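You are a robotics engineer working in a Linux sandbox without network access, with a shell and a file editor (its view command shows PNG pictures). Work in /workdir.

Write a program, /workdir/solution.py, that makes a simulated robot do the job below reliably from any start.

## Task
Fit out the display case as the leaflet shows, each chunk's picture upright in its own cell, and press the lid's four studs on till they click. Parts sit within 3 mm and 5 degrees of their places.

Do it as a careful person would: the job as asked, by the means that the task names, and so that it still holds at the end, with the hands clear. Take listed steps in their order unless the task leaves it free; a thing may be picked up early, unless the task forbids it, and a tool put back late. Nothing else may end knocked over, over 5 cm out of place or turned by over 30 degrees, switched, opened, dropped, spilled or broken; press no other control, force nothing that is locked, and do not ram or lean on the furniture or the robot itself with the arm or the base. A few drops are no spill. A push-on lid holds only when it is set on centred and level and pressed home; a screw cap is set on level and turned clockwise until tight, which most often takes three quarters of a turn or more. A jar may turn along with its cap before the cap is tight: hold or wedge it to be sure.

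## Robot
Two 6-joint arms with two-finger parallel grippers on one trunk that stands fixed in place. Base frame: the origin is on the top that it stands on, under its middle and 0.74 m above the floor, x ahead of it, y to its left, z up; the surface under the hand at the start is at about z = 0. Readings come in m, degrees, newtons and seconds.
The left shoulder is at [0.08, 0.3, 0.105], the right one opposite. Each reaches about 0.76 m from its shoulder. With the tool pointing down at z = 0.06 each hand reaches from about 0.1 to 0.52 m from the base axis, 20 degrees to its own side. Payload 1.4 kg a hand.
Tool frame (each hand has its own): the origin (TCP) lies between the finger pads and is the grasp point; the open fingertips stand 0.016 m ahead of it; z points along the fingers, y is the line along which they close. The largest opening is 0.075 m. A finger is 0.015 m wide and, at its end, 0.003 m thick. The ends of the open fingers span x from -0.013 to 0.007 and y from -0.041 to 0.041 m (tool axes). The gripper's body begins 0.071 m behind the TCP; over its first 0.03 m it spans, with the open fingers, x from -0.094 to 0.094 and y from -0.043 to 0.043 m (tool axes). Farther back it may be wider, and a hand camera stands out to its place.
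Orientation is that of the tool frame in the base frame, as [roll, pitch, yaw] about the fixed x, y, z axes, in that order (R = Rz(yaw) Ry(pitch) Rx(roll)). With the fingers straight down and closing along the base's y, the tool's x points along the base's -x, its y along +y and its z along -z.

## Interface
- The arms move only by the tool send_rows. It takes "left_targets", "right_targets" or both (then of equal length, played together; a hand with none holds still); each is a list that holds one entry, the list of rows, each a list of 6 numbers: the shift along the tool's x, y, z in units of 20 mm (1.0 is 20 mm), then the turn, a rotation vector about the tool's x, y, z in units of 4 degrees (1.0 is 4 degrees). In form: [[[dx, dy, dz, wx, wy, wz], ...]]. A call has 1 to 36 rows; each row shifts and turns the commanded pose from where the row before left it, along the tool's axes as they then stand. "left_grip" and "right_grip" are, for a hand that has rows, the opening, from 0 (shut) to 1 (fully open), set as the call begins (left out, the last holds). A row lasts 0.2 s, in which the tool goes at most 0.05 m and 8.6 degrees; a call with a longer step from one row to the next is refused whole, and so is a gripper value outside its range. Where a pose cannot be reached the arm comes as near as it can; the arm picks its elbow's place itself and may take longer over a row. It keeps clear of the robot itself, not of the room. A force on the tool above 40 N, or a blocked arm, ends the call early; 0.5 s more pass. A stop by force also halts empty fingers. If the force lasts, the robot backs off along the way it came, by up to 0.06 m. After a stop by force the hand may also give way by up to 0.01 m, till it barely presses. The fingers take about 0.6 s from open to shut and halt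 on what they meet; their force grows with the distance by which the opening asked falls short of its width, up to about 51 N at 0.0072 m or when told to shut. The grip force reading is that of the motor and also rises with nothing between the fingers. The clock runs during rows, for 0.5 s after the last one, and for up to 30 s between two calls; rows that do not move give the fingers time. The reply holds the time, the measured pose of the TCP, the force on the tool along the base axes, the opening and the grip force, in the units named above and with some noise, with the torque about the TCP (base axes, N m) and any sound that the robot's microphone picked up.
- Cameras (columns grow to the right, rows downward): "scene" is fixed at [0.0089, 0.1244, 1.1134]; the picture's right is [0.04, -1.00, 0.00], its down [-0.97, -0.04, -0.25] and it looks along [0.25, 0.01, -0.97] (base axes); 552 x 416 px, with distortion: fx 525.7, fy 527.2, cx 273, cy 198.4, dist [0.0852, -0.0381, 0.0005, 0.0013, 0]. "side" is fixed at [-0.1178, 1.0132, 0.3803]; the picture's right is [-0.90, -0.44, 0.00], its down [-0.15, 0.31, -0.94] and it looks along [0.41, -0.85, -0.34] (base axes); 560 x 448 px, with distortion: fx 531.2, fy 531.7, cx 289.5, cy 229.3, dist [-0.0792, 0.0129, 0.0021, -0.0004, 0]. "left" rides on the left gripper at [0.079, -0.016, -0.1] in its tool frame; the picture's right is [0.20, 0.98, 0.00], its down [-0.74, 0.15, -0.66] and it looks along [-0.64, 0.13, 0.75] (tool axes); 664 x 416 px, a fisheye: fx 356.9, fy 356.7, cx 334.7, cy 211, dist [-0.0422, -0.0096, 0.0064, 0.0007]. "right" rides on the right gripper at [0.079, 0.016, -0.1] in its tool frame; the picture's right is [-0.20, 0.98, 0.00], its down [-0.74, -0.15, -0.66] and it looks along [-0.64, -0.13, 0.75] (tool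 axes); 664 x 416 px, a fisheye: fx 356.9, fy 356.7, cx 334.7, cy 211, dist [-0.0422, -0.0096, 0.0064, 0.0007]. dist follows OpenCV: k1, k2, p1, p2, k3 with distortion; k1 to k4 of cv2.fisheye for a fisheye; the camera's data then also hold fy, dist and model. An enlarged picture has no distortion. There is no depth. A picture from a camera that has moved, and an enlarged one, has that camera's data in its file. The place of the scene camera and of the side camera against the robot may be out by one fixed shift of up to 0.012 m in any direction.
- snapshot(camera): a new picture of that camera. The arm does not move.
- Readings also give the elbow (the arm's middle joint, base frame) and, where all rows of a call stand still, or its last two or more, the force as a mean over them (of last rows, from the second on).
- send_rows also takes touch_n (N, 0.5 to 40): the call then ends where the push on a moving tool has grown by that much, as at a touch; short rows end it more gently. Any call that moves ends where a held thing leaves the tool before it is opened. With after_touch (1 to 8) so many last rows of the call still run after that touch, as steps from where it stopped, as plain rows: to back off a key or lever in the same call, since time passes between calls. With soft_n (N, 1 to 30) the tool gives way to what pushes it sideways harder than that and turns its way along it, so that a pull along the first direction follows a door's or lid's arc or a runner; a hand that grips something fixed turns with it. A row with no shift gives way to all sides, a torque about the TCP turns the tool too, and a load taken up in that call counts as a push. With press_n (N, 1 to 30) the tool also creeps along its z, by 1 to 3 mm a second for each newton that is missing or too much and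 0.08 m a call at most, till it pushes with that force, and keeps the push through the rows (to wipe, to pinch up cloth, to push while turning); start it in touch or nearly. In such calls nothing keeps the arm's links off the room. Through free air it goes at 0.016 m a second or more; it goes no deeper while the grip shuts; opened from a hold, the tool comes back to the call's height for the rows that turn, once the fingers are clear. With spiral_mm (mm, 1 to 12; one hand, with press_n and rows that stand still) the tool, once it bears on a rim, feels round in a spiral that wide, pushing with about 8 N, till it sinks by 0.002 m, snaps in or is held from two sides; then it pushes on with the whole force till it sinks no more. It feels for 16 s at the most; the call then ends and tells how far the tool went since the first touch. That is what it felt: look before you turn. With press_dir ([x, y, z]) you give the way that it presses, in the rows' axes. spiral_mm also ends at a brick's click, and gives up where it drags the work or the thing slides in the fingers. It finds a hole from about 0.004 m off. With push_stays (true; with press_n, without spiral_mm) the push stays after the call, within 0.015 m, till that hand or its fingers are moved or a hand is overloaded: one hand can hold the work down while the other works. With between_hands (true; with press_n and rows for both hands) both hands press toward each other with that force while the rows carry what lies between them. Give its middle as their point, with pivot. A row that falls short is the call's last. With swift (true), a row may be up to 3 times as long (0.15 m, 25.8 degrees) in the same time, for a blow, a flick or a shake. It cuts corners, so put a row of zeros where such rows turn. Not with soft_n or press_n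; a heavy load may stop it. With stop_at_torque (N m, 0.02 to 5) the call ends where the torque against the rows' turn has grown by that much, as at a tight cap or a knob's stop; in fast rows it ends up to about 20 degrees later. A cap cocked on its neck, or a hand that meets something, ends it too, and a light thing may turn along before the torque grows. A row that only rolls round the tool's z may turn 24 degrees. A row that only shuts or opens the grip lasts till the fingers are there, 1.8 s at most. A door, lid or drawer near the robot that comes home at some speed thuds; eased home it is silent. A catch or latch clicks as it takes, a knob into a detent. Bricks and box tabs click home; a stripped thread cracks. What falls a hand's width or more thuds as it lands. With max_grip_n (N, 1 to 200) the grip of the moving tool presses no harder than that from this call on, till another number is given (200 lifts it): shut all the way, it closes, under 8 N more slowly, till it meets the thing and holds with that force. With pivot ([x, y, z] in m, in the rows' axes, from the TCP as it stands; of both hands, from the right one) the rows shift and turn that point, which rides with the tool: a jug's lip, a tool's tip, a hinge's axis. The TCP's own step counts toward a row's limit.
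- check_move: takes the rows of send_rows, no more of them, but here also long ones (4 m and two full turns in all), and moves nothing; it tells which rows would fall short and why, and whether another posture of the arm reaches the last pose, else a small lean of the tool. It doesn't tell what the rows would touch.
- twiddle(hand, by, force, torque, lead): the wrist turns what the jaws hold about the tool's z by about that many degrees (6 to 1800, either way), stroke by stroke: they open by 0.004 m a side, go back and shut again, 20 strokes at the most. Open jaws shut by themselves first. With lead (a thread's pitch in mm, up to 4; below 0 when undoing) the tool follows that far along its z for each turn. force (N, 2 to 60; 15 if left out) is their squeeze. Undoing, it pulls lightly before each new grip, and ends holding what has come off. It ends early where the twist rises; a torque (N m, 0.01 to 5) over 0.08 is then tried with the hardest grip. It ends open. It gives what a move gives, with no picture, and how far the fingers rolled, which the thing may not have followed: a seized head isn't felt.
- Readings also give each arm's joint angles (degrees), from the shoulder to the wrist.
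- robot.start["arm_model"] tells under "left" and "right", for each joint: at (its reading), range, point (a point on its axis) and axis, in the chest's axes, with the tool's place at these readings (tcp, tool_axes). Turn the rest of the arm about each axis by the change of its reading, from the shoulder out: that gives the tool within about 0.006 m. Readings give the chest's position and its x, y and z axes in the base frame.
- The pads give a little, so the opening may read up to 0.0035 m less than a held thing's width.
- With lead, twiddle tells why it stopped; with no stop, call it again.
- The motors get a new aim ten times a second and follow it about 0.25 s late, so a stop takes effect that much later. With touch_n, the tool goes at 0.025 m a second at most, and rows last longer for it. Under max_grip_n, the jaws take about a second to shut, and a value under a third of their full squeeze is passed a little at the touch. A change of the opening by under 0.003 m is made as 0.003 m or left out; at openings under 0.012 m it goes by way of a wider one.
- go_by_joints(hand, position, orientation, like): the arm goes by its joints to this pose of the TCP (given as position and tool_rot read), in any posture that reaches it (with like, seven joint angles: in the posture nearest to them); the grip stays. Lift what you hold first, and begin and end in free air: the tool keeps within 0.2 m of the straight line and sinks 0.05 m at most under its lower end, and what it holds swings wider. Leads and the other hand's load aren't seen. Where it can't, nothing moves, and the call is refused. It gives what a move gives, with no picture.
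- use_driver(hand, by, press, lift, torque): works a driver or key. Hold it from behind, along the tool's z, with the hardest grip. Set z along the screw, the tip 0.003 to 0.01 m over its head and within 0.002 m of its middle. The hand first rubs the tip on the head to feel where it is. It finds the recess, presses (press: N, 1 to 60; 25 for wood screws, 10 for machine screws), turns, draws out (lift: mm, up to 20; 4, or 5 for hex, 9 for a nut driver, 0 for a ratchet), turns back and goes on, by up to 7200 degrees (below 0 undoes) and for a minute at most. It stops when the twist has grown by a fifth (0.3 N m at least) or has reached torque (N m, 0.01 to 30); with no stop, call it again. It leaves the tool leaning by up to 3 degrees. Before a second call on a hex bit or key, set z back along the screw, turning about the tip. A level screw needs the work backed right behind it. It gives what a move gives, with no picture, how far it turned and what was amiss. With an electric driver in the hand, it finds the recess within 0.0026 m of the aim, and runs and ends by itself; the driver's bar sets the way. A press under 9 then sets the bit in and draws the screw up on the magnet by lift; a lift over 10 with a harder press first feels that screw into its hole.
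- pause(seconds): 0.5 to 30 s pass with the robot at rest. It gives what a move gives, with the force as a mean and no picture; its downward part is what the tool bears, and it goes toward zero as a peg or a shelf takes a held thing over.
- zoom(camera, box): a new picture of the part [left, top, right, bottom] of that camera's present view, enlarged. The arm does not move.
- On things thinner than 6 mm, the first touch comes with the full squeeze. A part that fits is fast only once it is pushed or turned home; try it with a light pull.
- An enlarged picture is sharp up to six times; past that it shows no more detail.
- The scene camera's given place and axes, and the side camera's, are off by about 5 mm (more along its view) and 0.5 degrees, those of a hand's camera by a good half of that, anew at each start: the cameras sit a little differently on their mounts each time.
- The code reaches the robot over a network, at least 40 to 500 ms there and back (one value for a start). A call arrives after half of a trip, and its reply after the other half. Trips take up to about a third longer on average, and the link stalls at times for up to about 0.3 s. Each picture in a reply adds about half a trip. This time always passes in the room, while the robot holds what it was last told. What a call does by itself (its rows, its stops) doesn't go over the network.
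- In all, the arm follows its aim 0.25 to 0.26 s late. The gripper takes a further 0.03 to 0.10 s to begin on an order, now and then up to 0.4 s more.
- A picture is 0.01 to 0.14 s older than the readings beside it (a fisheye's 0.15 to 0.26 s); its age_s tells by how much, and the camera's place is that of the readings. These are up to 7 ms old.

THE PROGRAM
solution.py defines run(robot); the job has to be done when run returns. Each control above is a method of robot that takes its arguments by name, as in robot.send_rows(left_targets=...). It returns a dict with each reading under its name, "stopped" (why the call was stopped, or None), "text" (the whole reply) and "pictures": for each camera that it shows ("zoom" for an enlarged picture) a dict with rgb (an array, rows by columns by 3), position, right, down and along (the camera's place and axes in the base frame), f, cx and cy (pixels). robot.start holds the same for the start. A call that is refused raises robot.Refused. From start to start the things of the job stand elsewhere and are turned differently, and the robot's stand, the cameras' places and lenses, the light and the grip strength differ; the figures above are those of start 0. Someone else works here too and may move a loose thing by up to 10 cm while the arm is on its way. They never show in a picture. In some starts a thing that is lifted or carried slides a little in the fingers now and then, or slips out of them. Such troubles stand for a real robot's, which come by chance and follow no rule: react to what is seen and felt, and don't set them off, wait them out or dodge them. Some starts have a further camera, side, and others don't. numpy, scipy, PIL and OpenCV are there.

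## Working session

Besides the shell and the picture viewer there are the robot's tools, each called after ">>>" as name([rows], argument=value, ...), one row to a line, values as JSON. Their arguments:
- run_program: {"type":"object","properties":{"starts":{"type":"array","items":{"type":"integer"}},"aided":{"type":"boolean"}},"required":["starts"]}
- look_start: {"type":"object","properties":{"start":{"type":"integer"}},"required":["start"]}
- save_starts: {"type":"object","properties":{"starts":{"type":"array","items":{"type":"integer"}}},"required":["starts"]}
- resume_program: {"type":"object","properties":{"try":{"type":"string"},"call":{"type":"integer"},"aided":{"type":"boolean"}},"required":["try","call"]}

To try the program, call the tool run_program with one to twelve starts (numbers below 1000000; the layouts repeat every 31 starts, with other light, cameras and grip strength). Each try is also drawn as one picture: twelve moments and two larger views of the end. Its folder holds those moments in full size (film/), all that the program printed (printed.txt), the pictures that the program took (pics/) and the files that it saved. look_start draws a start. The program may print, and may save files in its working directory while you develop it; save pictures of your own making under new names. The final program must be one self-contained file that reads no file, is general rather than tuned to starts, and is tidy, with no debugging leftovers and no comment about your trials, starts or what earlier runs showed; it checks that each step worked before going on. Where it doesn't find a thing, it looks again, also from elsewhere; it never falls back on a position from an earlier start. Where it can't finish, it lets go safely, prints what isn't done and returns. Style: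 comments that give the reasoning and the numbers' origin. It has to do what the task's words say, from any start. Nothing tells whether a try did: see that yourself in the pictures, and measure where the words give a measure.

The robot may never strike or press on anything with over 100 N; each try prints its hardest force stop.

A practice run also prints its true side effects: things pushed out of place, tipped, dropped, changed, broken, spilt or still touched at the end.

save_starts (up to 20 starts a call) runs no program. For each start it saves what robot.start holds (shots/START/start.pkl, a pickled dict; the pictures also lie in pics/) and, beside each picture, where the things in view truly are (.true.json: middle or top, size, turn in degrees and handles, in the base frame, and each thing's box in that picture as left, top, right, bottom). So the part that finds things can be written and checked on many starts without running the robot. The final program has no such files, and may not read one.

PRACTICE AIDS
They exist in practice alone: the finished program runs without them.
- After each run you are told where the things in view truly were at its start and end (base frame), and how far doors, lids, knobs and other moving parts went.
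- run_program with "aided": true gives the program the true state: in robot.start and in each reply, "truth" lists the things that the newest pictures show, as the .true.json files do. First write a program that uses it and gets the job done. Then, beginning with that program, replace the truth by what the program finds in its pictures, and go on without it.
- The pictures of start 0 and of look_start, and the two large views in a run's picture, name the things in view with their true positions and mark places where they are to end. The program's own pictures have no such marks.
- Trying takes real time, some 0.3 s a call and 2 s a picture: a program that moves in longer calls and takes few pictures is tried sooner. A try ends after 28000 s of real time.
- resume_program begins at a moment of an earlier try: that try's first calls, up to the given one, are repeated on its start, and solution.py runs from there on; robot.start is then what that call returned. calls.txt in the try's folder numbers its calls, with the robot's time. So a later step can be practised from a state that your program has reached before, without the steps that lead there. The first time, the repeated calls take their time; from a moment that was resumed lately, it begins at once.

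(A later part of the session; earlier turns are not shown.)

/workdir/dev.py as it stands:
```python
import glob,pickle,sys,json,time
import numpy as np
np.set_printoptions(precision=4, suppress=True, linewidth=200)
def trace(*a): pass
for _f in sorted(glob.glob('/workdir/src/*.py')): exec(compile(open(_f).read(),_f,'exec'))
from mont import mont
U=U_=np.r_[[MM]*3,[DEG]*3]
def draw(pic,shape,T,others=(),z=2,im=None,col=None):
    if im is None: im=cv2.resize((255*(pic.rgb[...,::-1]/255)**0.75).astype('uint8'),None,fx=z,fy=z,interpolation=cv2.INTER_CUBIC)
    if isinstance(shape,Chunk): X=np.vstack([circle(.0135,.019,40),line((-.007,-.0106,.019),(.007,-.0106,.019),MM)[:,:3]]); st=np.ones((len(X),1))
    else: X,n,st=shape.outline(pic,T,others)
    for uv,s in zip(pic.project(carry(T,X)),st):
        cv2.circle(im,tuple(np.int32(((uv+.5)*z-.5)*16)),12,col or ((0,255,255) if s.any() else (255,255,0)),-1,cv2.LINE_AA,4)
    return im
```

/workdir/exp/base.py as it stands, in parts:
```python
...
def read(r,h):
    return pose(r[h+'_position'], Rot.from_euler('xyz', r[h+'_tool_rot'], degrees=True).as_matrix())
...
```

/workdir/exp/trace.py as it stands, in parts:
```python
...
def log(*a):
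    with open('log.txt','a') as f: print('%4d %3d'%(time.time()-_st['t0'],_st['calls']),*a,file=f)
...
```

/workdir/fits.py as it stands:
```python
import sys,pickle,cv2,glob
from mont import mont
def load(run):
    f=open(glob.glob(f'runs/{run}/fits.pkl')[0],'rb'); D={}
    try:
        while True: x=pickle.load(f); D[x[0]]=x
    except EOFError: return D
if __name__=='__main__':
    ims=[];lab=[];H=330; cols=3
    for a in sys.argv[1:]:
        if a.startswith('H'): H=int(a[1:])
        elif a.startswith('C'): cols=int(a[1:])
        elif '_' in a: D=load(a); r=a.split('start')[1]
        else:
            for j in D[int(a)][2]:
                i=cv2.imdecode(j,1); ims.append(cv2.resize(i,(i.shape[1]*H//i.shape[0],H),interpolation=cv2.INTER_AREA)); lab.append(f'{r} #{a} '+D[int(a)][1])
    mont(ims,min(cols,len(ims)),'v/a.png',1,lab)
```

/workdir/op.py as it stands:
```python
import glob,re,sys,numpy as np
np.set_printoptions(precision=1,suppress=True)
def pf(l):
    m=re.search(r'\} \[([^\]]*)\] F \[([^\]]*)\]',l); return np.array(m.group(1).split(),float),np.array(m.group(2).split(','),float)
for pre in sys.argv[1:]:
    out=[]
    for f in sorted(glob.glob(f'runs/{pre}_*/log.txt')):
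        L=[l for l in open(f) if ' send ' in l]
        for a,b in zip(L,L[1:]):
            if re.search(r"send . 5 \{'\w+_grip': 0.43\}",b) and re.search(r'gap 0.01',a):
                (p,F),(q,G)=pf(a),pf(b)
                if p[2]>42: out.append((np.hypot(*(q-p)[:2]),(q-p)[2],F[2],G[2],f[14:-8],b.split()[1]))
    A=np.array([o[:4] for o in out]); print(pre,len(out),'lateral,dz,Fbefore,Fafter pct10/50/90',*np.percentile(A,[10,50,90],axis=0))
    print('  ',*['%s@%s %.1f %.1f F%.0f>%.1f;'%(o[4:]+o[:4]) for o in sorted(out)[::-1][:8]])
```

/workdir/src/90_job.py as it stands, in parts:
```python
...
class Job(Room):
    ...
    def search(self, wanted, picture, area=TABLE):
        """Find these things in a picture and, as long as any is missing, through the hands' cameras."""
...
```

```bash
cd /workdir && awk '$2>=932 && $2<=946' runs/062_start122/log.txt | grep -v " fit#\|measure" | cut -c1-200; echo;  awk '($2>=523 && $2<=536) || ($2>=568 && $2<=576)' runs/062_start117/log.txt | grep -v " fit#\|measure" | cut -c1-200
```

```text
2649 932   send l 14 {} [296.2  66.5  71.3] F [0.0, 0.1, 0.3] gap 0.0148 
2651 934 in hand stud 4 [   1.86   -0.19   19.65 -104.   -136.09    8.92]
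2651 934 line up [ 2.06 -4.24 12.45 -0.14 -0.21  0.01] 3.5603152887503438
2654 935   send l 14 {} [299.4  69.8  71.2] F [0.8, -0.8, 0.0] gap 0.0148 
2656 937 in hand stud 4 [   1.87   -0.19   19.58 -103.98 -136.06    8.92]
2656 937 line up [-0.23  0.05 12.11  0.27  0.06  0.07] 0.24282387573011877
2657 938   send l 4 {} [299.3  69.5  68.9] F [-0.45, 0.69, 1.88] gap 0.0148 
2663 939   send l 15 {'press_n': 3} [299.7  69.7  68.7] F [-0.49, 0.4, 3.3] gap 0.0148 
2663 939 touch [-0.06  0.16  9.6  -0.03  0.28  0.13]
2699 939 JOLT {dis[-3,1],lon[-3,1],sho+1[-2,2],sho-1[-5,1],sho+0[-2,0],red[3,1],yel[2,1],blu[1,1],pin[0,1],gre[2,0],bla[1,0],ora[0,1],cle[-4,1],st-+[-6,2]}
2703 941   send l 7 {} [297.1  66.1  64.3] F [1.07, -0.78, 1.83] gap 0.0148 
2707 942   send l 7 {} [298.4  66.4  64.5] F [0.64, -0.55, 0.01] gap 0.0148 
2712 943   send l 7 {} [298.9  66.7  64.8] F [-0.88, 1.13, -0.37] gap 0.0148 
2712 943 sought [ 1.9  -0.98  5.28  2.3   1.81  0.57]
2714 943 JOLT {red[0,-1],blu[1,0],pin[1,0],ora[0,-1],pur[1,0],cle[0,-1]}
2714 944   send l 4 {} [303.4  60.5  76.5] F [0.22, 0.23, -0.71] gap 0.0148 
2715 945   send l 4 {} [300.4  68.1  87.4] F [-0.21, -0.25, -0.79] gap 0.0148 

1223 524 in hand stud 3 [   0.25    0.23   19.24  121.61 -121.54  -10.6 ]
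1223 524 line up [ 1.05  0.64 10.93  0.02 -0.09 -0.01] 1.0557271190685833
1224 525   send r 4 {} [ 416.6 -142.6   71.1] F [-0.96, -0.48, -0.17] gap 0.0147 
1231 526   send r 15 {'press_n': 3} [ 416.8 -142.6   67.8] F [-0.22, -0.28, 2.98] gap 0.0147 
1231 526 touch [ 1.29 -0.07  6.4   0.02 -0.11  0.08]
1274 527   send r 7 {'press_n': 8, 'spiral_mm': 6} [ 419.3 -146.1   67.4] F [-0.69, -0.63, 8.56] gap 0.0147  the right tool went since the first touch: [0.0009, -0.0001, 0.0001]
1280 527 JOLT {dis[2,0],lon[1,0],sho+1[2,0],sho-1[0,-1],sho+0[1,0],blu[1,0],gre[1,0],bla[1,-1],pur[1,0],cle[2,0],st++[3,1]}
1280 528   send r 7 {} [ 420.2 -145.9   66.4] F [0.0, 1.9, -0.73] gap 0.0147 
1285 529   send r 7 {} [ 420.  -144.3   65.5] F [0.46, 0.37, 0.24] gap 0.0147 
1290 529 JOLT {lon[1,0],sho+1[1,0],sho-1[1,1],sho+0[1,0],yel[1,0],cle[1,0],st-+[1,0]}
1290 530   send r 7 {} [ 421.1 -144.    67. ] F [-3.04, -1.18, -1.25] gap 0.0147 
1290 530 sought [-2.1   0.74  5.22 -3.02 -1.92  0.68]
1292 531   send r 4 {} [ 428.6 -141.6   77.2] F [0.16, -0.01, -1.37] gap 0.0147 
1293 532   send r 5 {} [ 418.8 -142.    90. ] F [2.11, 1.03, 0.13] gap 0.0147 
1295 534 in hand stud 3 [   0.51    0.22   19.14  121.24 -121.18  -11.25]
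1298 535   send r 15 {} [ 417.9 -142.    74.3] F [-1.4, -0.1, -0.1] gap 0.0147 
1453 568   send r 7 {} [ 415.8 -139.2   57.2] F [0.78, -0.54, 21.75] gap 0.0147 
1453 568 leant 22 [-0.39  1.27 -5.19  0.18  0.12 -0.03] [-0.12 -0.01  0.01]
1456 569   send r 7 {} [ 416.9 -139.4   56.8] F [-1.46, -1.29, 24.4] gap 0.0147 
1456 569 leant 26 [ 0.66  1.09 -5.65  0.39  0.06 -0.12] [-0.16  0.04  0.01]
1461 570   send r 7 {} [ 416.1 -139.6   55.4] F [-0.48, -1.49, 24.52] gap 0.0147  heard: snap
1461 570 leant 28 [-0.1   0.94 -6.95  0.58  0.78 -0.1 ] [-0.13 -0.05  0.  ]
1466 571   send r 7 {} [ 418.3 -140.1   58.3] F [-1.86, -1.1, 11.56] gap 0.0147 
1471 572   send r 7 {} [ 416.2 -140.    60. ] F [3.42, 1.45, 3.8] gap 0.0147 
1477 572 JOLT {dis[1,1],lon[0,1],sho+1[0,1],sho-1[1,0],sho+0[0,1],red[2,0],yel[1,1],pin[1,0],gre[1,1],bla[1,0],ora[1,1],pur[0,1],cle[0,1],st-+[1,0]}
1477 573   send r 7 {} [ 419.9 -138.8   60.6] F [-2.69, -1.02, -4.91] gap 0.0147 
1477 573 eased [ 3.52  1.69 -2.09  0.89 -0.5  -0.09] [-0.09  0.1   0.03]
1479 574   send r 5 {'right_grip': 0.43} [ 425.  -137.1   61.7] F [1.0, 0.27, -0.45] gap 0.0318 
1479 575   send r 7 {} [ 426.9 -129.4  109.6] F [-1.54, -0.39, -0.43] gap 0.0318 
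1480 576 LEFT stud 3 [ 0.  -1.   0.8  1.   0.5  0.1] max 1.3 TRUE [131.2   0.3   8.5] yaw -66 tilt 0
1481 576 plan stud 4 at [ 0.12  0.23 -0.  ] taking 0.23 direct 5.69 left tilt 10 [0.18 0.18]
```

```bash
cd /workdir && awk '$2==940' runs/062_start122/log.txt | cut -c1-420; cat > tc.py <<'E'
import glob,re,sys,numpy as np
np.set_printoptions(precision=1,suppress=True)
H=[]
for pre in sys.argv[1:]:
  for f in sorted(glob.glob(f'runs/{pre}_*/log.txt')):
    L=open(f).read().split('\n')
    for i,l in enumerate(L):
        m=re.search(r' touch \[(.*)\]',l)
        if m:
            t=np.array(m.group(1).split(),float); H.append(t[2])
            if t[2]>4.0:
                s=[x for x in L[i:i+14] if ' sought ' in x]; s=np.array(re.search(r'\[(.*)\]',s[0]).group(1).split(),float)[:3] if s else None
                pins=[re.search(r'share (\S+) n (\d+)',x).groups() for x in L[max(i-45,0):i] if ' pin ' in x and 'share' in x]
                sp=[x for x in L[i:i+6] if 'spiral' in x]
                print(f[5:-8],l.split()[1],t[:3],'->',s,' '.join(b for a,b in pins[-6:]),'|',sp[0].split('gap')[1][7:90] if sp else '')
H=np.array(H); print(len(H),np.histogram(H,np.arange(-1,12))[0])
E
python tc.py 051 052 054 055 056 057 062
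```

```text
2699 940   send l 7 {'press_n': 8, 'spiral_mm': 6} [296.7  66.5  64.1] F [-0.27, 0.64, 8.32] gap 0.0148 stopped in row 7 (left hand): it sank and bears again, or is held from two sides; the commanded pose is now the measured one the left tool went since the first touch: [-0.0018, -0.0021, -0.0054] stopped in row 7 (left hand): it sank and bears again, or is held from two sides; the commanded pose is now the measured 
052_start103 428 [1.1 0.5 9.5] -> [ 3.  -2.8  5. ] 40 38 0 0 | stopped in row 7 (left hand): it sank and bears again, or is held from two sides; t
052_start103 439 [ 0.9 -0.2  9.3] -> [ 2.3 -1.8  4.1] 40 38 0 0 37 0 | stopped in row 7 (left hand): it sank and bears again, or is held from two sides; t
052_start103 469 [-0.4 -1.5  8.3] -> [-2.8 -0.1  3.2] 36 37 0 0 |  stopped in row 7 (left hand): it sank and bears again, or is held from two sides; 
052_start103 498 [-0.3 -1.   6.8] -> [1.4 0.6 4.9] 40 36 0 0 |   the left tool went since the first touch: [0.0032, -0.0021, -0.0013]
052_start109 411 [-0.8 -0.3  8.4] -> [-0.7 -0.6  3.5] 36 28 0 0 0 |   the left tool went since the first touch: [0.0009, 0.001, 0.0003]
052_start112 474 [ 1.  -0.3  6. ] -> [0.3 1.8 1. ] 38 43 0 0 |  stopped in row 7 (left hand): it sank and bears again, or is held from two sides; 
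052_start113 398 [ 0.1 -1.2  8.9] -> [-1.1  0.6  3. ] 44 16 17 15 44 28 |  stopped in row 7 (left hand): it sank and bears again, or is held from two sides; 
052_start113 506 [ 0.6 -0.6  6. ] -> [1.4 0.7 0.8] 41 39 0 0 0 |  stopped in row 7 (left hand): it sank and bears again, or is held from two sides; 
052_start97 456 [-1.1  0.2  6.9] -> [ 0.6 -2.7  2. ] 35 41 0 0 |  stopped in row 7 (left hand): it sank and bears again, or is held from two sides; 
057_start115 674 [-1.2  0.8  5.4] -> [1.8 0.4 0.1] 32 38 0 0 |  stopped in row 7 (left hand): it sank and bears again, or is held from two sides; 
057_start117 549 [-0.5 -1.5  8.1] -> [-1.5 -1.1  2.5] 33 42 0 0 0 |  stopped in row 7 (left hand): it sank and bears again, or is held from two sides; 
057_start117 584 [-1.   0.6  5.9] -> [ 0.8 -2.8  5.7] 35 23 0 0 |   the right tool went since the first touch: [0.0029, 0.0033, -0.0004]
057_start117 602 [-0.8  1.2  7.2] -> [ 2.3 -0.9  7.2] 0 0 30 0 0 0 |   the right tool went since the first touch: [-0.0008, 0.003, 0.0002]
057_start117 697 [-0.4 -1.4  6.8] -> [-0.6  0.9  2. ] 29 20 0 0 0 0 | stopped in row 7 (left hand): it sank and bears again, or is held from two sides; t
057_start123 594 [-1.6 -0.8  8.5] -> [-1.  -3.4  3.5] 35 31 0 0 |  stopped in row 7 (left hand): it sank and bears again, or is held from two sides; 
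057_start123 658 [0.4 0.1 8.7] -> [ 0.7 -1.3  3.5] 36 35 0 0 |  stopped in row 7 (left hand): it sank and bears again, or is held from two sides; 
057_start123 695 [-0.8 -1.5  4.1] -> [-0.8 -1.5  4.1] 33 31 0 0 0 | 
057_start124 722 [ 0.2 -0.   6.7] -> [ 1.5 -0.5  2. ] 41 39 24 17 |   the left tool went since the first touch: [0.0011, -0.0004, 0.0003]
057_start125 618 [-0.1 -1.   5.1] -> [-0.8 -1.1  0.1] 33 32 0 0 0 |  stopped in row 7 (left hand): it sank and bears again, or is held from two sides; 
057_start126 536 [ 0.7 -0.3  9.9] -> [-0.2 -3.6  5.5] 38 43 0 0 |  stopped in row 7 (left hand): it sank and bears again, or is held from two sides; 
057_start126 551 [ 1.1 -0.8  9.5] -> [ 1.1 -2.2  4.2] 43 0 0 41 0 0 |  stopped in row 7 (left hand): it sank and bears again, or is held from two sides; 
057_start97 672 [-1.8  0.6  6.8] -> [-0.3 -1.9  2. ] 36 42 0 0 0 |  stopped in row 7 (left hand): it sank and bears again, or is held from two sides; 
062_start117 526 [ 1.3 -0.1  6.4] -> [-2.1  0.7  5.2] 39 43 8 11 0 8 |   the right tool went since the first touch: [0.0009, -0.0001, 0.0001]
062_start117 545 [0.6 0.3 7.1] -> [-0.6 -3.6  8.5] 8 44 8 0 8 |   the right tool went since the first touch: [0.0001, 0.0019, -0.0001]
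062_start117 561 [ 1.1 -0.1  7. ] -> [ 2.  -1.3  2.9] 8 0 8 43 0 0 |  stopped in row 7 (right hand): it sank and bears again, or is held from two sides;
062_start122 471 [-0.9 -0.9  8.4] -> [-15.7 -16.1   6.6] 41 45 0 27 12 |   the left tool went since the first touch: [0.0, 0.0015, -0.0001]
062_start122 484 [-1.1 -0.1  8.3] -> [-3.5  0.3  9.2] 45 0 27 12 15 0 |   the left tool went since the first touch: [0.0009, -0.0004, 0.0002]
062_start122 500 [-0.1 -0.2  8.2] -> [5.8 6.6 9.1] 15 0 17 20 0 |   the left tool went since the first touch: [0.0009, 0.0002, 0.0003]
062_start122 520 [-0.2  0.1  8.8] -> [1.6 2.1 9. ] 20 0 11 18 0 7 |   the left tool went since the first touch: [0.0011, -0.0002, 0.0002]
062_start122 533 [-0.3 -0.   8.6] -> [ -8.2 -12.7   8.1] 11 18 0 7 13 9 |   the left tool went since the first touch: [0.001, 0.0, 0.0002]
062_start122 549 [1.1 0.5 8.5] -> [ 5.1  9.8 12.4] 13 9 17 16 0 |   the left tool went since the first touch: [0.0013, 0.0, 0.0001]
062_start122 583 [-1.3  0.5  8.2] -> [-0.3 -2.8  8.5] 16 12 0 0 |   the left tool went since the first touch: [0.001, -0.0004, 0.0003]
062_start122 599 [0.1 0.5 7.9] -> [ 5.2 -4.   9.9] 12 0 0 12 18 0 |   the left tool went since the first touch: [0.0004, 0.0006, 0.0]
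062_start122 618 [-1.1  0.7  8.2] -> [-9.1 14.2  6.8] 18 0 19 0 13 6 |   the left tool went since the first touch: [0.0004, 0.0013, 0.0001]
062_start122 638 [-0.4  1.   8.2] -> [ 0.5 -1.2  8. ] 13 6 16 12 0 0 |   the left tool went since the first touch: [0.0011, -0.0003, 0.0004]
062_start122 657 [0.2 1.4 8.3] -> [-6.4  9.9  9. ] 0 0 14 10 5 0 |   the left tool went since the first touch: [0.001, -0.0002, 0.0004]
062_start122 679 [0.8 0.6 9. ] -> [-1.1  8.7  8.7] 0 11 5 9 0 0 |   the left tool went since the first touch: [0.001, -0.0003, 0.0003]
062_start122 714 [-1.4  0.4  9. ] -> [-11.5   9.    8.6] 15 17 0 0 |   the left tool went since the first touch: [0.0019, 0.0006, 0.0002]
062_start122 730 [ 0.6 -0.1  8.7] -> [-6.   5.6  7.3] 17 0 0 12 0 0 |   the left tool went since the first touch: [0.0014, 0.0018, -0.0001]
062_start122 755 [-0.8  0.4  9.4] -> [-13.9  13.9   8.3] 17 5 0 0 16 6 |   the left tool went since the first touch: [0.0011, 0.0015, -0.0002]
062_start122 781 [-0.1  1.1  8.8] -> [  5.3 -11.   10.4] 13 17 0 13 0 0 |   the left tool went since the first touch: [0.0009, -0.0004, 0.0003]
062_start122 829 [-1.4 -0.2  8.3] -> [-13.8   1.1   8.3] 39 41 0 15 |   the left tool went since the first touch: [-0.0006, 0.0023, 0.0]
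062_start122 939 [-0.1  0.2  9.6] -> [ 1.9 -1.   5.3] 43 43 0 29 0 |  stopped in row 7 (left hand): it sank and bears again, or is held from two sides; 
062_start122 958 [-0.4 -0.2  9. ] -> [ 0.1 -2.8  4. ] 0 22 0 10 0 |  stopped in row 7 (left hand): it sank and bears again, or is held from two sides; 
062_start131 455 [ 1.5 -0.   7.9] -> [ 0.8 -1.9  9.4] 42 37 0 8 |   the left tool went since the first touch: [0.0002, 0.0021, 0.0002]
062_start131 545 [-0.3 -0.8  8.8] -> [ 2.4 -1.5  3.9] 40 44 25 0 |  stopped in row 7 (left hand): it sank and bears again, or is held from two sides; 
062_start132 395 [-2.1 -0.3  7.7] -> [-0.8 -1.1  9.6] 42 44 8 0 |   the left tool went since the first touch: [0.0009, -0.0003, 0.0002]
062_start132 449 [ 0.5 -2.4  8.3] -> [1.1 0.6 7.7] 43 44 0 0 0 |   the left tool went since the first touch: [0.0012, -0.0006, 0.0002]
062_start132 551 [0.2 0.1 7.8] -> [ 1.3 -0.9  3.8] 44 47 0 23 0 |  stopped in row 7 (left hand): it sank and bears again, or is held from two sides; 
062_start133 433 [-1.5 -0.1  7.5] -> [ 0.5 -1.   2.3] 39 32 0 0 |  stopped in row 7 (left hand): it sank and bears again, or is held from two sides; 
062_start134 474 [-1.6  0.3  7.5] -> [-1.1 -0.6  2.3] 38 41 0 0 0 |  stopped in row 7 (left hand): it sank and bears again, or is held from two sides; 
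062_start135 539 [-0.6 -0.2  7.9] -> [-3.2  3.4  7.9] 39 43 21 9 8 |   the left tool went since the first touch: [0.0048, 0.0008, -0.0002]
062_start97 447 [-1.3  0.5  7.7] -> [-4.7  0.6  8.7] 36 39 0 18 |  the left tool went since the first touch: [0.0009, -0.0002, 0.0003]
062_start97 533 [ 0.1 -1.1  7.7] -> [-3.  -1.1  3.2] 40 44 8 0 |  stopped in row 7 (left hand): it sank and bears again, or is held from two sides; 
167 [ 2  5 36 57 12  1  4  8 11 23  7  0]
```

```bash
cd /workdir && grep -n "PIN\b\|PIN_TOP\|^STUD\|class Pin" -A2 src/40_models.py src/45_find.py src/70_room.py | cut -c1-220 | head -60
```

```text
src/40_models.py:5:RIM, FLOOR, PIN_TOP = 35.5 * MM, 7.5 * MM, 47 * MM
src/40_models.py-6-PINS = rectangle(139.5 * MM, 65.5 * MM, RIM)
src/40_models.py-7-CELL_PITCH, ROW_PITCH = 68 * MM, 62 * MM
--
src/40_models.py:266:STUD, PIN = Turned([(8, 0), (8, 13), (5, 16)]), Turned([(2.5, 0), (2.5, 10), (1.7, 11.5)])
src/40_models.py-267-LUMP = Turned([(16.5, 0), (16.5, 19)], STONE, 1.3 * MM)        # a chunk whose picture does not show
src/40_models.py-268-# The leaflet is a tent 0.42 m wide whose 0.3 m face leans back at 59 degrees; origin mid-foot, facing -x.
--
src/70_room.py:73:class Pin(Thing):
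src/70_room.py-74-    least = 10
src/70_room.py-75-
```

```bash
cd /workdir && export OMP_NUM_THREADS=1 PYTHONPATH=.:$PYTHONPATH && python ch5.py 052 057 && python op.py 052 && cat > lf.py <<'E'
import glob,re,sys,numpy as np
np.set_printoptions(precision=1,suppress=True)
for pre in sys.argv[1:]:
    A=[]
    for f in sorted(glob.glob(f'runs/{pre}_*/log.txt')):
        for l in open(f):
            if 'heard: snap' in l:
                F=np.array(re.search(r'F \[([^\]]*)\]',l).group(1).split(','),float); A.append((np.hypot(*F[:2]),F[2]))
    A=np.array(A); print(pre,len(A),*np.percentile(A,[10,50,90,100],axis=0))
E
python lf.py 051 052 057 062; grep -c thumb runs/062*/log.txt runs/052*/log.txt | tr '\n' ' ' | sed 's/runs.//g; s/.log.txt//g'
```

```text
052 42
  lever 0 30 n 3 case 0.00 slip 0.05  >1.4: 0
  lever 30 50 n 23 case 0.24 slip 0.31  >1.4: 0
  lever 50 70 n 12 case 0.28 slip 0.35  >1.4: 0
  lever 70 100 n 3 case 0.21 slip 0.25  >1.4: 0
  lever 100 300 n 1 case 0.94 slip 0.89  >1.4: 0
   052_start103 0.9(-30,-43) 052_start99 0.9(96,28) 052_start107 0.8(-14,44) 052_start110 0.7(-29,10) 052_start113 0.6(-4,-46) 052_start110 0.6(-15,-63)
057 48
  lever 0 30 n 1 case 1.11 slip 0.78  >1.4: 0
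  lever 30 50 n 20 case 0.31 slip 0.39  >1.4: 0
  lever 50 70 n 17 case 0.39 slip 0.36  >1.4: 1
  lever 70 100 n 10 case 0.74 slip 0.57  >1.4: 2
   057_start120 2.0(10,98) 057_start97 1.7(-15,80) 057_start126 1.5(8,-51) 057_start122 1.2(6,-49) 057_start97 1.1(-4,-33) 057_start117 1.0(38,23)
052 42 lateral,dz,Fbefore,Fafter pct10/50/90 [ 0.3 -1.9  1.4 -0.2] [ 0.6 -1.   3.   0.3] [1.4 0.1 5.6 1.6]
   111@501 1.8 -1.9 F2>0.4; 97@557 1.8 -1.8 F4>-0.2; 103@474 1.6 -1.4 F4>-0.0; 104@489 1.4 0.0 F3>2.2; 110@389 1.4 -1.2 F3>0.3; 107@473 1.4 -1.0 F2>0.1; 93@506 1.3 -1.5 F1>0.9; 112@439 1.3 -2.6 F2>-0.3;
062_start117:0 062_start120:0 062_start122:0 062_start129:0 062_start130:0 062_start131:0 062_start132:1 062_start133:0 062_start134:0 062_start135:0 062_start136:0 062_start97:0 052_start103:1 052_start104:1 052_start107:1 052_start108:0 052_start109:2 052_start110:3 052_start111:1 052_start112:1 052_start113:2 052_start93:1 052_start97:2 052_start99:0 Traceback (most recent call last):
  File "/workdir/lf.py", line 9, in <module>
    A=np.array(A); print(pre,len(A),*np.percentile(A,[10,50,90,100],axis=0))
                                     ~~~~~~~~~~~~~^^^^^^^^^^^^^^^^^^^^^^^^^
    return _quantile_unchecked(
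        a, q, axis, out, overwrite_input, method, keepdims, weights)
    return _ureduce(a,
                    func=_quantile_ureduce_func,
    ...<5 lines>...
                    overwrite_input=overwrite_input,
                    method=method)
    r = func(a, **kwargs)
    result = _quantile(arr,
                       quantiles=q,
    ...<2 lines>...
                       out=out,
                       weights=wgt)
    slices_having_nans = np.isnan(arr[-1, ...])
                                  ~~~^^^^^^^^^
IndexError: index -1 is out of bounds for axis 0 with size 0
```

```bash
cd /workdir && awk '$2>=456 && $2<=486' runs/062_start122/log.txt | grep -v "measure\|in hand\|stud 1 left" | cut -c1-150; grep -n " touch \|plan stud" runs/062_start122/log.txt | cut -c1-100 | tail -22
```

```text
1061 456   fit#356 case left 1 share 0.97 n 138 d [-0.75 -0.24 -1.13 -0.27  0.17  0.12] sd [0.26 0.31 0.65 0.2  0.25 0.16]
1063 457   fit#357 pin left 1 share 0.94 n 41 d [-1.46 -0.55  1.14  0.01 -0.05  0.1 ] sd [0.75 0.36 1.2  0.29 0.31 0.35]
1065 458   send l 5 {} [421.3  75.3  87.2] F [1.81, -0.76, 0.09] gap 0.0148 
1066 459   fit#359 case left 1 share 0.97 n 153 d [-0.28  0.02 -0.26 -0.23  0.03  0.13] sd [0.22 0.28 0.58 0.17 0.24 0.15]
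1067 460   fit#360 pin left 1 share 0.91 n 45 d [-1.42 -0.23  1.8   0.15 -0.07  0.1 ] sd [0.8  0.35 1.08 0.29 0.31 0.34]
1071 461   send l 15 {} [422.6  76.3  71.3] F [1.6, -1.7, 0.5] gap 0.0148 
1072 462   fit#362 case left 1 share 0.95 n 169 d [ 0.44 -0.49 -0.27 -0.23 -0.02 -0.06] sd [0.19 0.25 0.53 0.15 0.23 0.13]
1073 463   fit#363 pin left 1 share 0.00 n 0 d [0. 0. 0. 0. 0. 0.] sd [2.09 1.9  1.85 0.39 0.37 0.37]
1073 463 line up [-2.22  1.6  12.34  0.3   0.45  0.11] 2.5696050609855563
1076 464   send l 14 {} [422.7  73.2  71.8] F [-0.4, 0.3, -0.1] gap 0.0148 
1077 465   fit#365 case left 1 share 0.98 n 163 d [ 0.62 -0.22 -0.37 -0.25  0.02 -0.12] sd [0.2  0.26 0.53 0.15 0.23 0.14]
1079 466   fit#366 pin left 1 share 0.58 n 27 d [-3.28 -1.73 -1.91 -0.38  0.3   0.14] sd [0.83 0.35 1.04 0.3  0.32 0.33]
1079 466 surprise 3.5397097386574665
1079 466 line up [ 3.39  1.9  14.65  0.5  -0.2   0.03] 2.7889118981464054
1082 467   send l 14 {} [420.9  75.1  69.9] F [-0.9, 0.6, -1.3] gap 0.0148 
1083 468   fit#368 case left 1 share 0.95 n 168 d [ 1.27  0.66  0.62  0.03 -0.21 -0.04] sd [0.19 0.25 0.54 0.15 0.24 0.13]
1085 469   fit#369 pin left 1 share 0.55 n 12 d [-1.04 -0.44 -0.96 -0.15  0.13  0.04] sd [1.01 0.44 1.26 0.31 0.34 0.34]
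1085 469 line up [ 0.48  0.43 12.   -0.08  0.11  0.29] 0.6022111037799023
1088 470   send l 4 {} [419.1  76.3  66.4] F [1.24, -0.36, 2.77] gap 0.0148 
1096 471   send l 15 {'press_n': 3} [419.1  76.2  66.2] F [-0.16, 0.19, 4.06] gap 0.0148 
1096 471 touch [-0.94 -0.91  8.42  0.05 -0.03 -0.09]
1139 472   send l 7 {'press_n': 8, 'spiral_mm': 6} [420.5  80.4  64.9] F [-0.61, 0.16, 8.42] gap 0.0148  the left tool went since the first touch: [0.
1144 473   send l 7 {} [417.8  79.6  65.3] F [1.24, -1.06, 5.46] gap 0.0148 
1149 474   send l 7 {} [414.7  81.3  65.9] F [-1.56, 0.94, 0.15] gap 0.0148 
1151 475   send l 7 {} [401.8  86.6  64. ] F [-0.71, 0.08, -0.63] gap 0.0148 
1151 475 sought [-15.7  -16.07   6.57  -5.76   0.96   0.85]
1153 476   send l 4 {} [402.5  86.5  75.1] F [-1.07, 0.29, -1.14] gap 0.0148 
1155 477   send l 5 {} [418.5  75.4  87.7] F [-2.35, 1.7, -0.84] gap 0.0148 
1155 478   fit#371 case left 1 share 0.98 n 158 d [ 1.27  0.23  0.02 -0.17  0.04 -0.25] sd [0.23 0.31 0.66 0.21 0.29 0.17]
1157 479   fit#372 pin left 1 share 0.45 n 15 d [-0.24 -0.05  0.91  0.09 -0.1   0.02] sd [0.92 0.41 1.3  0.35 0.36 0.37]
1160 480   send l 15 {} [420.7  75.2  69.2] F [-1.0, 0.5, -1.0] gap 0.0148 
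1161 481   fit#374 case left 1 share 0.93 n 165 d [-0.41 -0.18  0.43 -0.12 -0.1   0.15] sd [0.19 0.26 0.56 0.16 0.25 0.14]
1162 482   fit#375 pin left 1 share 0.00 n 0 d [0. 0. 0. 0. 0. 0.] sd [2.21 2.04 1.85 0.41 0.39 0.37]
1162 482 line up [-0.06  0.15 11.34  0.11  0.03 -0.09] 0.13910373893641464
1164 483   send l 4 {} [420.5  76.3  67.8] F [0.15, -0.25, 0.26] gap 0.0148 
1170 484   send l 15 {'press_n': 3} [420.3  76.   66.2] F [0.43, -0.21, 3.83] gap 0.0148 
1170 484 touch [-1.07 -0.05  8.35  0.    0.23 -0.01]
1210 485   send l 7 {'press_n': 8, 'spiral_mm': 6} [420.6  74.   65.4] F [-1.0, 0.33, 8.4] gap 0.0148  the left tool went since the first touch: [0.00
1214 486   send l 7 {} [419.6  75.7  66.2] F [1.21, -0.8, 6.57] gap 0.0148 
999:1460 549 touch [ 1.06  0.53  8.48  0.01 -0.23 -0.13]
1015:1522 561 plan stud 1 at [0.4 0.  0. ] taking 0.21 direct 0.37 left tilt 10 None
1049:1557 583 touch [-1.31  0.5   8.21  0.07  0.16 -0.04]
1075:1628 599 touch [ 0.12  0.51  7.88 -0.07 -0.04  0.17]
1107:1703 618 touch [-1.15  0.67  8.25 -0.03  0.03 -0.04]
1140:1778 638 touch [-0.37  1.04  8.23 -0.17 -0.03  0.  ]
1172:1857 657 touch [ 0.17  1.38  8.34 -0.11  0.05  0.15]
1210:1935 679 touch [0.76 0.6  8.99 0.12 0.04 0.02]
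1226:1992 691 plan stud 1 at [0.22 0.14 0.  ] taking 0.21 direct 0.36 left tilt 10 None
1261:2026 714 touch [-1.36  0.37  8.97 -0.08  0.41  0.04]
1287:2091 730 touch [ 0.62 -0.07  8.68 -0.25 -0.39  0.12]
1331:2172 755 touch [-0.84  0.39  9.45  0.23  0.24  0.02]
1376:2259 781 touch [-0.14  1.06  8.75 -0.01  0.06  0.08]
1402:2327 797 touch [-1.31  0.24  2.97 -0.21 -0.19 -0.08]
1419:2363 806 plan stud 2 at [0.24 0.33 0.  ] taking 0.42 direct 0.58 left tilt 10 None
1456:2406 829 touch [-1.35 -0.17  8.31  0.19  0.11  0.05]
1483:2481 845 touch [ 0.03 -0.33  2.26  0.08  0.13 -0.13]
1500:2517 854 plan stud 3 at [ 0.34  0.39 -0.  ] taking 0.21 direct 0.36 left tilt 10 None
1528:2545 873 touch [ 0.24 -0.11  1.93  0.13 -0.09 -0.02]
1572:2624 914 plan stud 4 at [ 0.36  0.44 -0.  ] taking 0.21 direct 0.36 left tilt 10 None
1612:2663 939 touch [-0.06  0.16  9.6  -0.03  0.28  0.13]
1646:2738 958 touch [-0.43 -0.17  9.03 -0.16  0.04 -0.1 ]
```

```bash
cd /workdir && export OMP_NUM_THREADS=1 PYTHONPATH=.:$PYTHONPATH && python fits.py 062_start122 357 360 366 372 H400 C2 2>&1 | tail -3; sed -n 1,215p src/70_room.py
```

```text
# ---------------------------------------------------------------- the room: looking, and keeping clear

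class Thing(Frame):
    """A thing on the table. How it is searched for: stencil, the height and reach of that, the grid's
    pitch, the turns to try, and the share of its outline that must show for it to count as seen."""

    stencil, level, reach, pitch, yaws, enough = None, 0.0, 0.2, 5 * MM, (0.0,), 0.55
    vague = 1.2         # how far off the stencil's best place may be, in pitches
    least = 20          # with fewer edge points, a find may be a stretch of some other thing
    leeway = 0.0        # how much less of its outline will do where it is expected
    lie = upright = None
    favour = 0.05       # the lead in that share that it is given for being upright
    handled = False     # once it has been handled, it may lie in any way and on anything

    def __init__(self, belief, name, shape):
        super().__init__(belief, belief, np.eye(4), np.eye(6))
        self.name, self.shape, self.known, self.in_doubt = name, shape, False, False

    def rest_at(self, T, shift, angle, lie=None):
        """Believe it to rest at about T. If that is on the mat, its height and lean are certain."""
        if lie:
            self.lie, self.shape = lie, lie.shape
        height, lean = 0.2 * MM, 0.001
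        if carry(T, self.shape.corners)[:, 2].min() > MM or np.abs(T[2, :3]).max() < np.cos(DEG):
            across = np.sqrt(self.shape.radius ** 2 - (self.shape.high - self.shape.middle) ** 2)
            height, lean = 5 * MM, np.minimum(8 * MM / across, (3 if self.lie is self.upright else 10) * DEG)
        self.reset(self.belief, T, in_own_axes(T, spread([shift, shift, height], [0, 0, angle])) + spread(0, lean))

    def guesses(self, picture, area):
        return sweep(picture, self.stencil, self.level, self.reach, self.pitch, self.yaws, area)

    def homes(self):
        """Poses in or on other things where it may have stayed."""
        return []

    def could_be(self, picture, T, share, others):
        """Whether it may truly lie at T, among these other solids, if that share of its outline shows there."""
        return True

    def confirm(self, picture):
        """Settle what its outline leaves open."""

    def surroundings(self):
        return self.T[:2, 3] + np.array([[-1], [1]]) * (0.15 + self.reach)


class Case(Thing):
    stencil, level, yaws, least = staticmethod(case_stencil), RIM, np.arange(0, 180, 4) * DEG, 120
    enough, leeway = 0.5, 0.15      # glare on the lid may wash out all but its outer edges

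    def guesses(self, picture, area):
        """From above it looks the same either way round, so its front is taken to face as it did."""
        return [T if T[:3, 0] @ self.T[:3, 0] > 0 else T @ HALF_TURN for T in super().guesses(picture, area)]

    def homes(self):
        return [self.T] * self.known

    def could_be(self, picture, T, share, others):
        """With its dividers in, it fits fairly well one cell further along, too; a move takes better proof than that."""
        return not self.known or share > 0.75 or length(apart(self.T, T)[:2]) < 0.03


class Rack(Thing):
    stencil, level, pitch, yaws, enough = staticmethod(rack_stencil), 0.0325, 4 * MM, np.arange(0, 360, 5) * DEG, 0.5
    least = 60

    def guesses(self, picture, area):
        """But for the long divider's ends, it looks the same the other way round."""
        for T in super().guesses(picture, area):
            yield from (T, T @ standing(0, RACK_SEATS[3][1, 3], np.pi))


class Pin(Thing):
    least = 10


class Leaflet(Thing):
    stencil, reach, yaws, enough, vague = staticmethod(leaflet_stencil), 0.25, np.arange(-40, 41, 2) * DEG, 0.52, 4
    least = 60

    def guesses(self, picture, area):
        """The foot of the back wall looks much the same, but has no mat beyond its ends."""
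        back = mat_bounds(picture)[1, 0]
        return [T for T in super().guesses(picture, area) if T[0, 3] < back - 0.05]


# The robot's own fixed parts: each arm's foot plate with the space over it that the robot refuses
# to enter, each arm's column, and the camera mast between them.
FEET = [base * [1, 1, 0] for base in BASES.values()]
FIXTURES = [(Shape([(box((-40, 40), (-102, 102), (0, 4)), HIDING), (box((-27, 27), (-95, 95), (0, 45)), HIDING),
                    (column(0.036, 0, 0.06), HIDING), (column(0.056, 0.06, 0.145), HIDING)]), pose(foot)) for foot in FEET]
FIXTURES += [(Shape([(column(0.052, 0, 0.06), HIDING)]), np.eye(4))]
PLATES = Shape([(box((-35, 35), (-100, 100), (0, 2)) + foot, STEEL) for foot in FEET] +
               [(column(0.036, 0, 0.1) + foot, HIDING) for foot in FEET],
               [loop(rectangle(0.035, 0.1, 2 * MM) + foot, 4 * MM) for foot in FEET])
MAST = Shape([(box((-250, 35), (-32, 32), (0, 800)), HIDING)]), np.eye(4)       # it leans back within this
FOLDED = np.array([-55, 146, 25, 0, 0]) * DEG       # all joints but the swing: low and short, so it hides little


def lookouts():
    """Postures from which a hand's camera overlooks the table, either aslant or straight down."""
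    postures = []
    for reach in 0.18, 0.27, 0.36:
        q = joints_for("left", pose(BASES["left"] + [reach, 0, 0.03], about(1, np.pi)))
        for swing, wrist in itertools.product(range(-130, 131, 13), [(0, 0), (0, 90), (0, -90), (-30, 90), (30, -90)]):
            postures.append(np.r_[swing * DEG, q[1:4], np.radians(wrist)])
    return np.array(postures)


LOOKOUTS = lookouts()


def way_points(side, ends):
    """Postures by which a way between these two may lead: each of them lifted or folded, and others scattered between
    them, both as they come and drawn in, with the hand hanging down."""
    rng = np.random.default_rng(0)
    scattered = ends[0] + np.outer(np.clip(rng.uniform(-0.2, 1.2, 300), 0, 1), ends[1] - ends[0])
    scattered[::3, 1:4] = LOOKOUTS[rng.integers(len(LOOKOUTS), size=100), 1:4]
    scattered += rng.standard_normal((300, 6)) * rng.uniform(0.1, 0.9, (300, 1)) * [0.4, 0.4, 0.4, 0.4, 0.2, 0.8]
    lifted = joints_for(side, shifted(tool_pose(side, ends), 0.04 * UP))
    q = np.vstack([lifted, np.c_[ends[:, 0], [FOLDED] * 2], scattered])
    return q[((q > LOWEST + 0.04) & (q < HIGHEST - 0.04)).all(1) & (q[:, 2] > 0.5)]


class Room:
    def __init__(self, robot):
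        self.robot, self.belief = robot, Belief()
        self.arms = [Arm(robot, side, self.belief) for side in BASES]
        self.lenses = {name: Picture(robot.start["pictures"][name], name) for name in ("scene", *BASES)}
        self.cameras = {arm.side: arm.camera for arm in self.arms}
        self.cameras["scene"] = Frame(self.belief, self.belief, self.lenses["scene"].T, spread([0.007, 0.007, 0.01], 0.6 * DEG))
        self.things, self.mat = [], None

    # ---- pictures

    def picture(self, camera, box=None):
        if box is None:
            result = Picture(self.robot.snapshot(camera=camera)["pictures"][camera], camera)
        else:
            result = Picture(self.robot.zoom(camera=camera, box=[int(v) for v in box])["pictures"]["zoom"], camera)
        result.T = self.cameras[camera].T
        trace("picture", result)
        return result

    def close_up(self, camera, points):
        """A picture enlarged to these points of the room, as far as they are in view."""
        lens = self.lenses[camera]
        uv = lens.project(carry(inverse(self.cameras[camera].T), points)).reshape(-1, 2)
        size = np.array([lens.width, lens.height])
        low, high = np.clip(uv.min(0) - 12, 0, size), np.clip(uv.max(0) + 12, 0, size)
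        return self.picture(camera, np.r_[low, high] if (high - low > 20).all() else None)

    def sharp_scene(self):
        whole = self.picture("scene")
        size = np.array([whole.width, whole.height])
        boxes = [np.r_[np.maximum(size * cell // 3 - 6, 0), np.minimum(size * (cell + 1) // 3 + 6, size)]
                 for cell in np.array(list(np.ndindex(3, 3)))]
        return mosaic(whole, [self.picture("scene", box) for box in boxes])

    def calibrate_camera(self, arm):
        """Find how a hand's camera sits from where it sees the open fingers."""
        guess, J = self.belief.between(arm.camera, arm)
        fit = fit_edges(self.lenses[arm.side], FingerOutline(arm.gap), guess, J @ self.belief.cov @ J.T)
        if fit.share > 0.4:
            self.belief.learn(J, fit, spread(0.15 * MM, 0.15 * DEG))

    def calibrate_scene_camera(self, picture):
        """Find how it sits from where it sees the arms' foot plates. If it stands low, half a degree of
        tilt would misplace the wall at the far end of the mat by several centimetres."""
        guess, J = self.belief.between(self.cameras["scene"], self.belief)
        arms = [solid for arm in self.arms for solid in arm.solids()]
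        fit = fit_edges(picture, PLATES, guess, J @ self.belief.cov @ J.T, lambda T: [(shape, T @ at) for shape, at in arms])
        trace("plates", fit.share, fit.count, as_six(inverse(guess) @ fit.T) / U_)
        if fit.share > 0.5 and fit.count > 25:
            self.belief.learn(J, fit, spread(0.7 * MM, 0.15 * DEG))
        picture.T = self.cameras["scene"].T

    # ---- measuring and finding

    def solids(self, without=(), arms=()):
        return (FIXTURES + [(thing.shape, thing.T) for thing in self.things if thing.known and thing not in without] +
                [solid for arm in arms for solid in arm.solids()])

    def hidden(self, camera, points, solids):
        view = inverse(self.cameras[camera].T)
        X = carry(view, points)
        return cast([(shape, view @ T) for shape, T in solids], unit(X))[0] < np.linalg.norm(X, axis=1)

    def hand_of(self, frame):
        while frame is not self.belief and frame not in self.arms:
            frame = frame.parent
        return frame

    def fit(self, thing, picture, cov):
        """Fit a thing about where it is believed to be. What stands or rides with it shifts along with it."""
        view = inverse(self.cameras[picture.camera].T)
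        guess = view @ thing.T
        along = [other for other in self.things
                 if other.known and other is not thing and self.hand_of(other) is self.hand_of(thing)]
        fixed = [(shape, view @ T) for shape, T in self.solids(along + [thing], self.arms * picture.shows_arms)]
        along = [(other.shape, inverse(thing.T) @ other.T) for other in along]
        fit = thing.shape.fit(picture, guess, cov + spread(0.05 * MM, 0.02 * DEG),
                              lambda T: fixed + [(shape, T @ offset) for shape, offset in along])
        trace("fit", thing, [picture], guess, cov, fit, fixed + [(shape, fit.T @ offset) for shape, offset in along])
        return fit

    def doubt(self, thing, fit, picture):
        """The error that a fit has however good it looks. Blur and my sizes misplace an edge a little,
        which in a small thing makes a large error of distance and tilt."""
        eye = inverse(fit.T)[:3, 3] - thing.shape.middle
        share = 0.001 + (0.05 * MM + thing.shape.smear * length(eye) / picture.focal[0]) / thing.shape.high[0]
        return spread(0.1 * MM, share * np.array([2, 2, 0.5])) + np.pad(np.outer(eye, eye) * share ** 2, (0, 3))

    def measure(self, thing, picture, *slacks):
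        """Refine a thing's pose from a picture; False if it is not seen. It may have moved by the first slack or,
```

View /workdir/v/a.png

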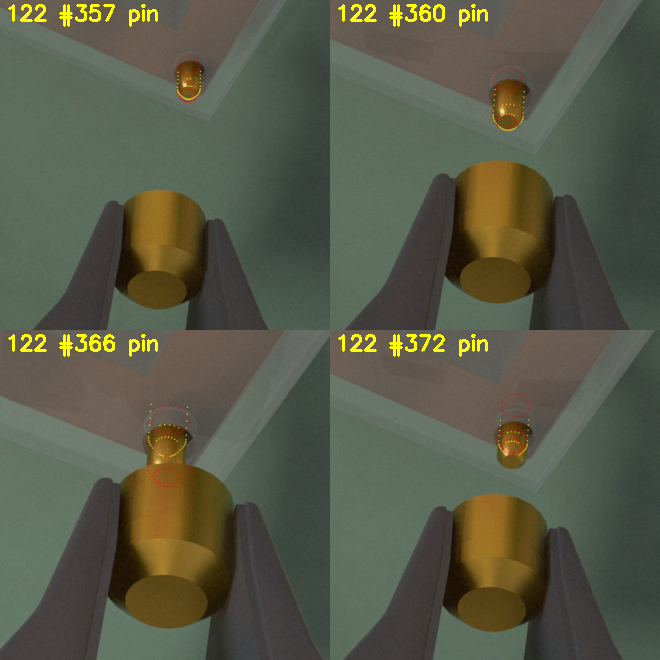

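```bash
cd /workdir && sed -n 215,240p src/70_room.py && cat src/60_belief.py | sed -n 45,89p && grep -n "^def circle" -A4 src/*.py && python - <<'E'
import glob,re,numpy as np
A=[]
for f in glob.glob('runs/05[27]_*/log.txt')+glob.glob('runs/062_*/log.txt'):
    z=0
    for l in open(f):
        m=re.search(r' send . \d+ \{.*\} \[([^\]]*)\]',l)
        if m: z=float(m.group(1).split()[2])
        m=re.search(r' pin \w+ 1 share (\S+) n (\d+) d \[([^\]]*)\]',l)
        if m and z>80: A.append((float(m.group(1)),int(m.group(2)),np.hypot(*np.array(m.group(3).split(),float)[:2]),f[5:-8]))
B=np.array([a[:3] for a in A if a[3]!='062_start122'])
print(len(B)); print(np.percentile(B,[0,2,5,10,25,50,90,98,100],axis=0).round(2))
print([a for a in A if a[0]<0.7 and a[3]!='062_start122'][:30])
E
```

```text
        """Refine a thing's pose from a picture; False if it is not seen. It may have moved by the first slack or,
        if that gives no good fit, by the next; the arm may then also be further off than was thought."""
        camera, tried = self.cameras[picture.camera], []
        _, J = self.belief.between(camera, thing)
        arms = [arm for arm in self.arms if (arm is camera.parent) != (arm is self.hand_of(thing))]
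        astray = sum(J[:, arm.span][:, :6] @ J[:, arm.span][:, :6].T for arm in arms)
        for k, slack in enumerate(slacks):
            fit = self.fit(thing, picture, 2 * J @ self.belief.cov @ J.T + slack + astray * ((0.2 + 0.6 * k) * DEG) ** 2)
            needed = max(tried[0][2].count if tried else 0, 1)      # a wider fit must not win by hiding its edges
            tried.append((fit.share * min(fit.count / needed, fit.count >= thing.least / 2) - 0.07 * k, k, fit))
            if max(tried)[0] > thing.enough + 0.2:
                break
        share, k, fit = max(tried)
        if share < thing.enough - thing.leeway:
            return False
        doubt = self.doubt(thing, fit, picture)
        self.belief.loosen(thing, slacks[k])
        for arm, angle in itertools.product(arms, (0.1, 0.2, 0.3, 0.5)):
            if self.belief.surprise(J, fit, doubt) > 3.5:
                trace("surprise", self.belief.surprise(J, fit, doubt))
                arm.loosen(angle * DEG)
        trace("measured", self, thing, camera, fit, doubt)
        self.belief.learn(J, fit, doubt)
        return True

    def let_down(self, thing, shape, T):
        self.cov = (self.cov + self.cov.T) / 2
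        for member in self.members:
            member.correct(change[member.span])


class Frame:
    """A roughly known pose that rides on a parent: the room, a hand or another thing."""

    def __init__(self, belief, parent, local, cov):
        self.belief, self.parent, self.local = belief, parent, local
        belief.admit(self, cov)

    @property
    def T(self):
        return self.locate()[0]

    def locate(self):
        T, J = self.parent.locate()
        J = adjoint(inverse(self.local)) @ J
        J[:, self.span] += np.eye(6)
        return T @ self.local, J

    def correct(self, change):
        self.local = self.local @ nudge(change)

    def loosen(self, shift, angle):
        self.belief.loosen(self, spread(shift, angle))

    def assume(self, frame, T, shift, angle):
        """Take it as known, to within so much, that it lies at pose T in another frame."""
        (believed, J), information = self.belief.between(frame, self), np.linalg.inv(spread(shift, angle))
        self.belief.learn(J, Fit(T, None, information, information @ as_six(inverse(believed) @ T)), 0)

    def reset(self, parent, local, cov):
        self.parent, self.local = parent, local
        self.belief.loosen(self, cov, keep=0.0)

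    def ride_on(self, parent):
        self.local, J = self.belief.between(parent, self)
        self.parent = parent
        change = np.eye(len(self.belief.cov))
        change[self.span] = J
        self.belief.cov = change @ self.belief.cov @ change.T


src/40_models.py:18:def circle(radius, z, n=24):
src/40_models.py-19-    angles = np.arange(n) * 2 * np.pi / n
src/40_models.py-20-    return np.c_[radius * np.cos(angles), radius * np.sin(angles), np.full(n, z)]
src/40_models.py-21-
src/40_models.py-22-
282
[[ 0.    0.    0.  ]
 [ 0.63 22.    0.11]
 [ 0.66 27.    0.16]
 [ 0.7  30.    0.21]
 [ 0.78 34.    0.36]
 [ 0.84 39.    0.64]
 [ 0.92 43.9   1.32]
 [ 0.94 45.    1.78]
 [ 0.96 47.    2.18]]
[(0.68, 28, np.float64(0.5703507692639679), '057_start127'), (0.64, 27, np.float64(1.063202708800161), '057_start127'), (0.68, 35, np.float64(1.2348279232346506), '052_start112'), (0.67, 33, np.float64(0.39597979746446665), '052_start104'), (0.68, 30, np.float64(0.6747592163134936), '057_start97'), (0.66, 30, np.float64(0.2751363298439521), '057_start97'), (0.65, 29, np.float64(0.3289376840679705), '052_start107'), (0.69, 31, np.float64(0.8381527307120106), '057_start123'), (0.63, 17, np.float64(0.3453983207834109), '052_start93'), (0.6, 29, np.float64(0.38275318418009274), '052_start111'), (0.67, 33, np.float64(0.6260990336999411), '057_start124'), (0.67, 28, np.float64(0.4049691346263318), '057_start124'), (0.66, 31, np.float64(0.46615448083226657), '057_start124'), (0.63, 27, np.float64(0.3801315561749643), '057_start122'), (0.59, 28, np.float64(0.5721887800367986), '052_start109'), (0.63, 23, np.float64(0.09433981132056604), '057_start117'), (0.66, 30, np.float64(0.2102379604162864), '057_start117'), (0.68, 29, np.float64(0.5200961449578337), '057_start117'), (0.43, 20, np.float64(1.982145302443794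), '057_start117'), (0.67, 32, np.float64(0.3623534186398688), '057_start126'), (0.67, 33, np.float64(0.5249761899362675), '057_start128'), (0.67, 27, np.float64(0.8221921916437787), '052_start110'), (0.63, 25, np.float64(0.5280151512977634), '052_start110'), (0.0, 0, np.float64(0.0), '057_start120'), (0.67, 33, np.float64(0.6824954212300622), '057_start125'), (0.65, 32, np.float64(1.200708124399931), '057_start125'), (0.63, 31, np.float64(0.7416872656315463), '062_start130')]
```

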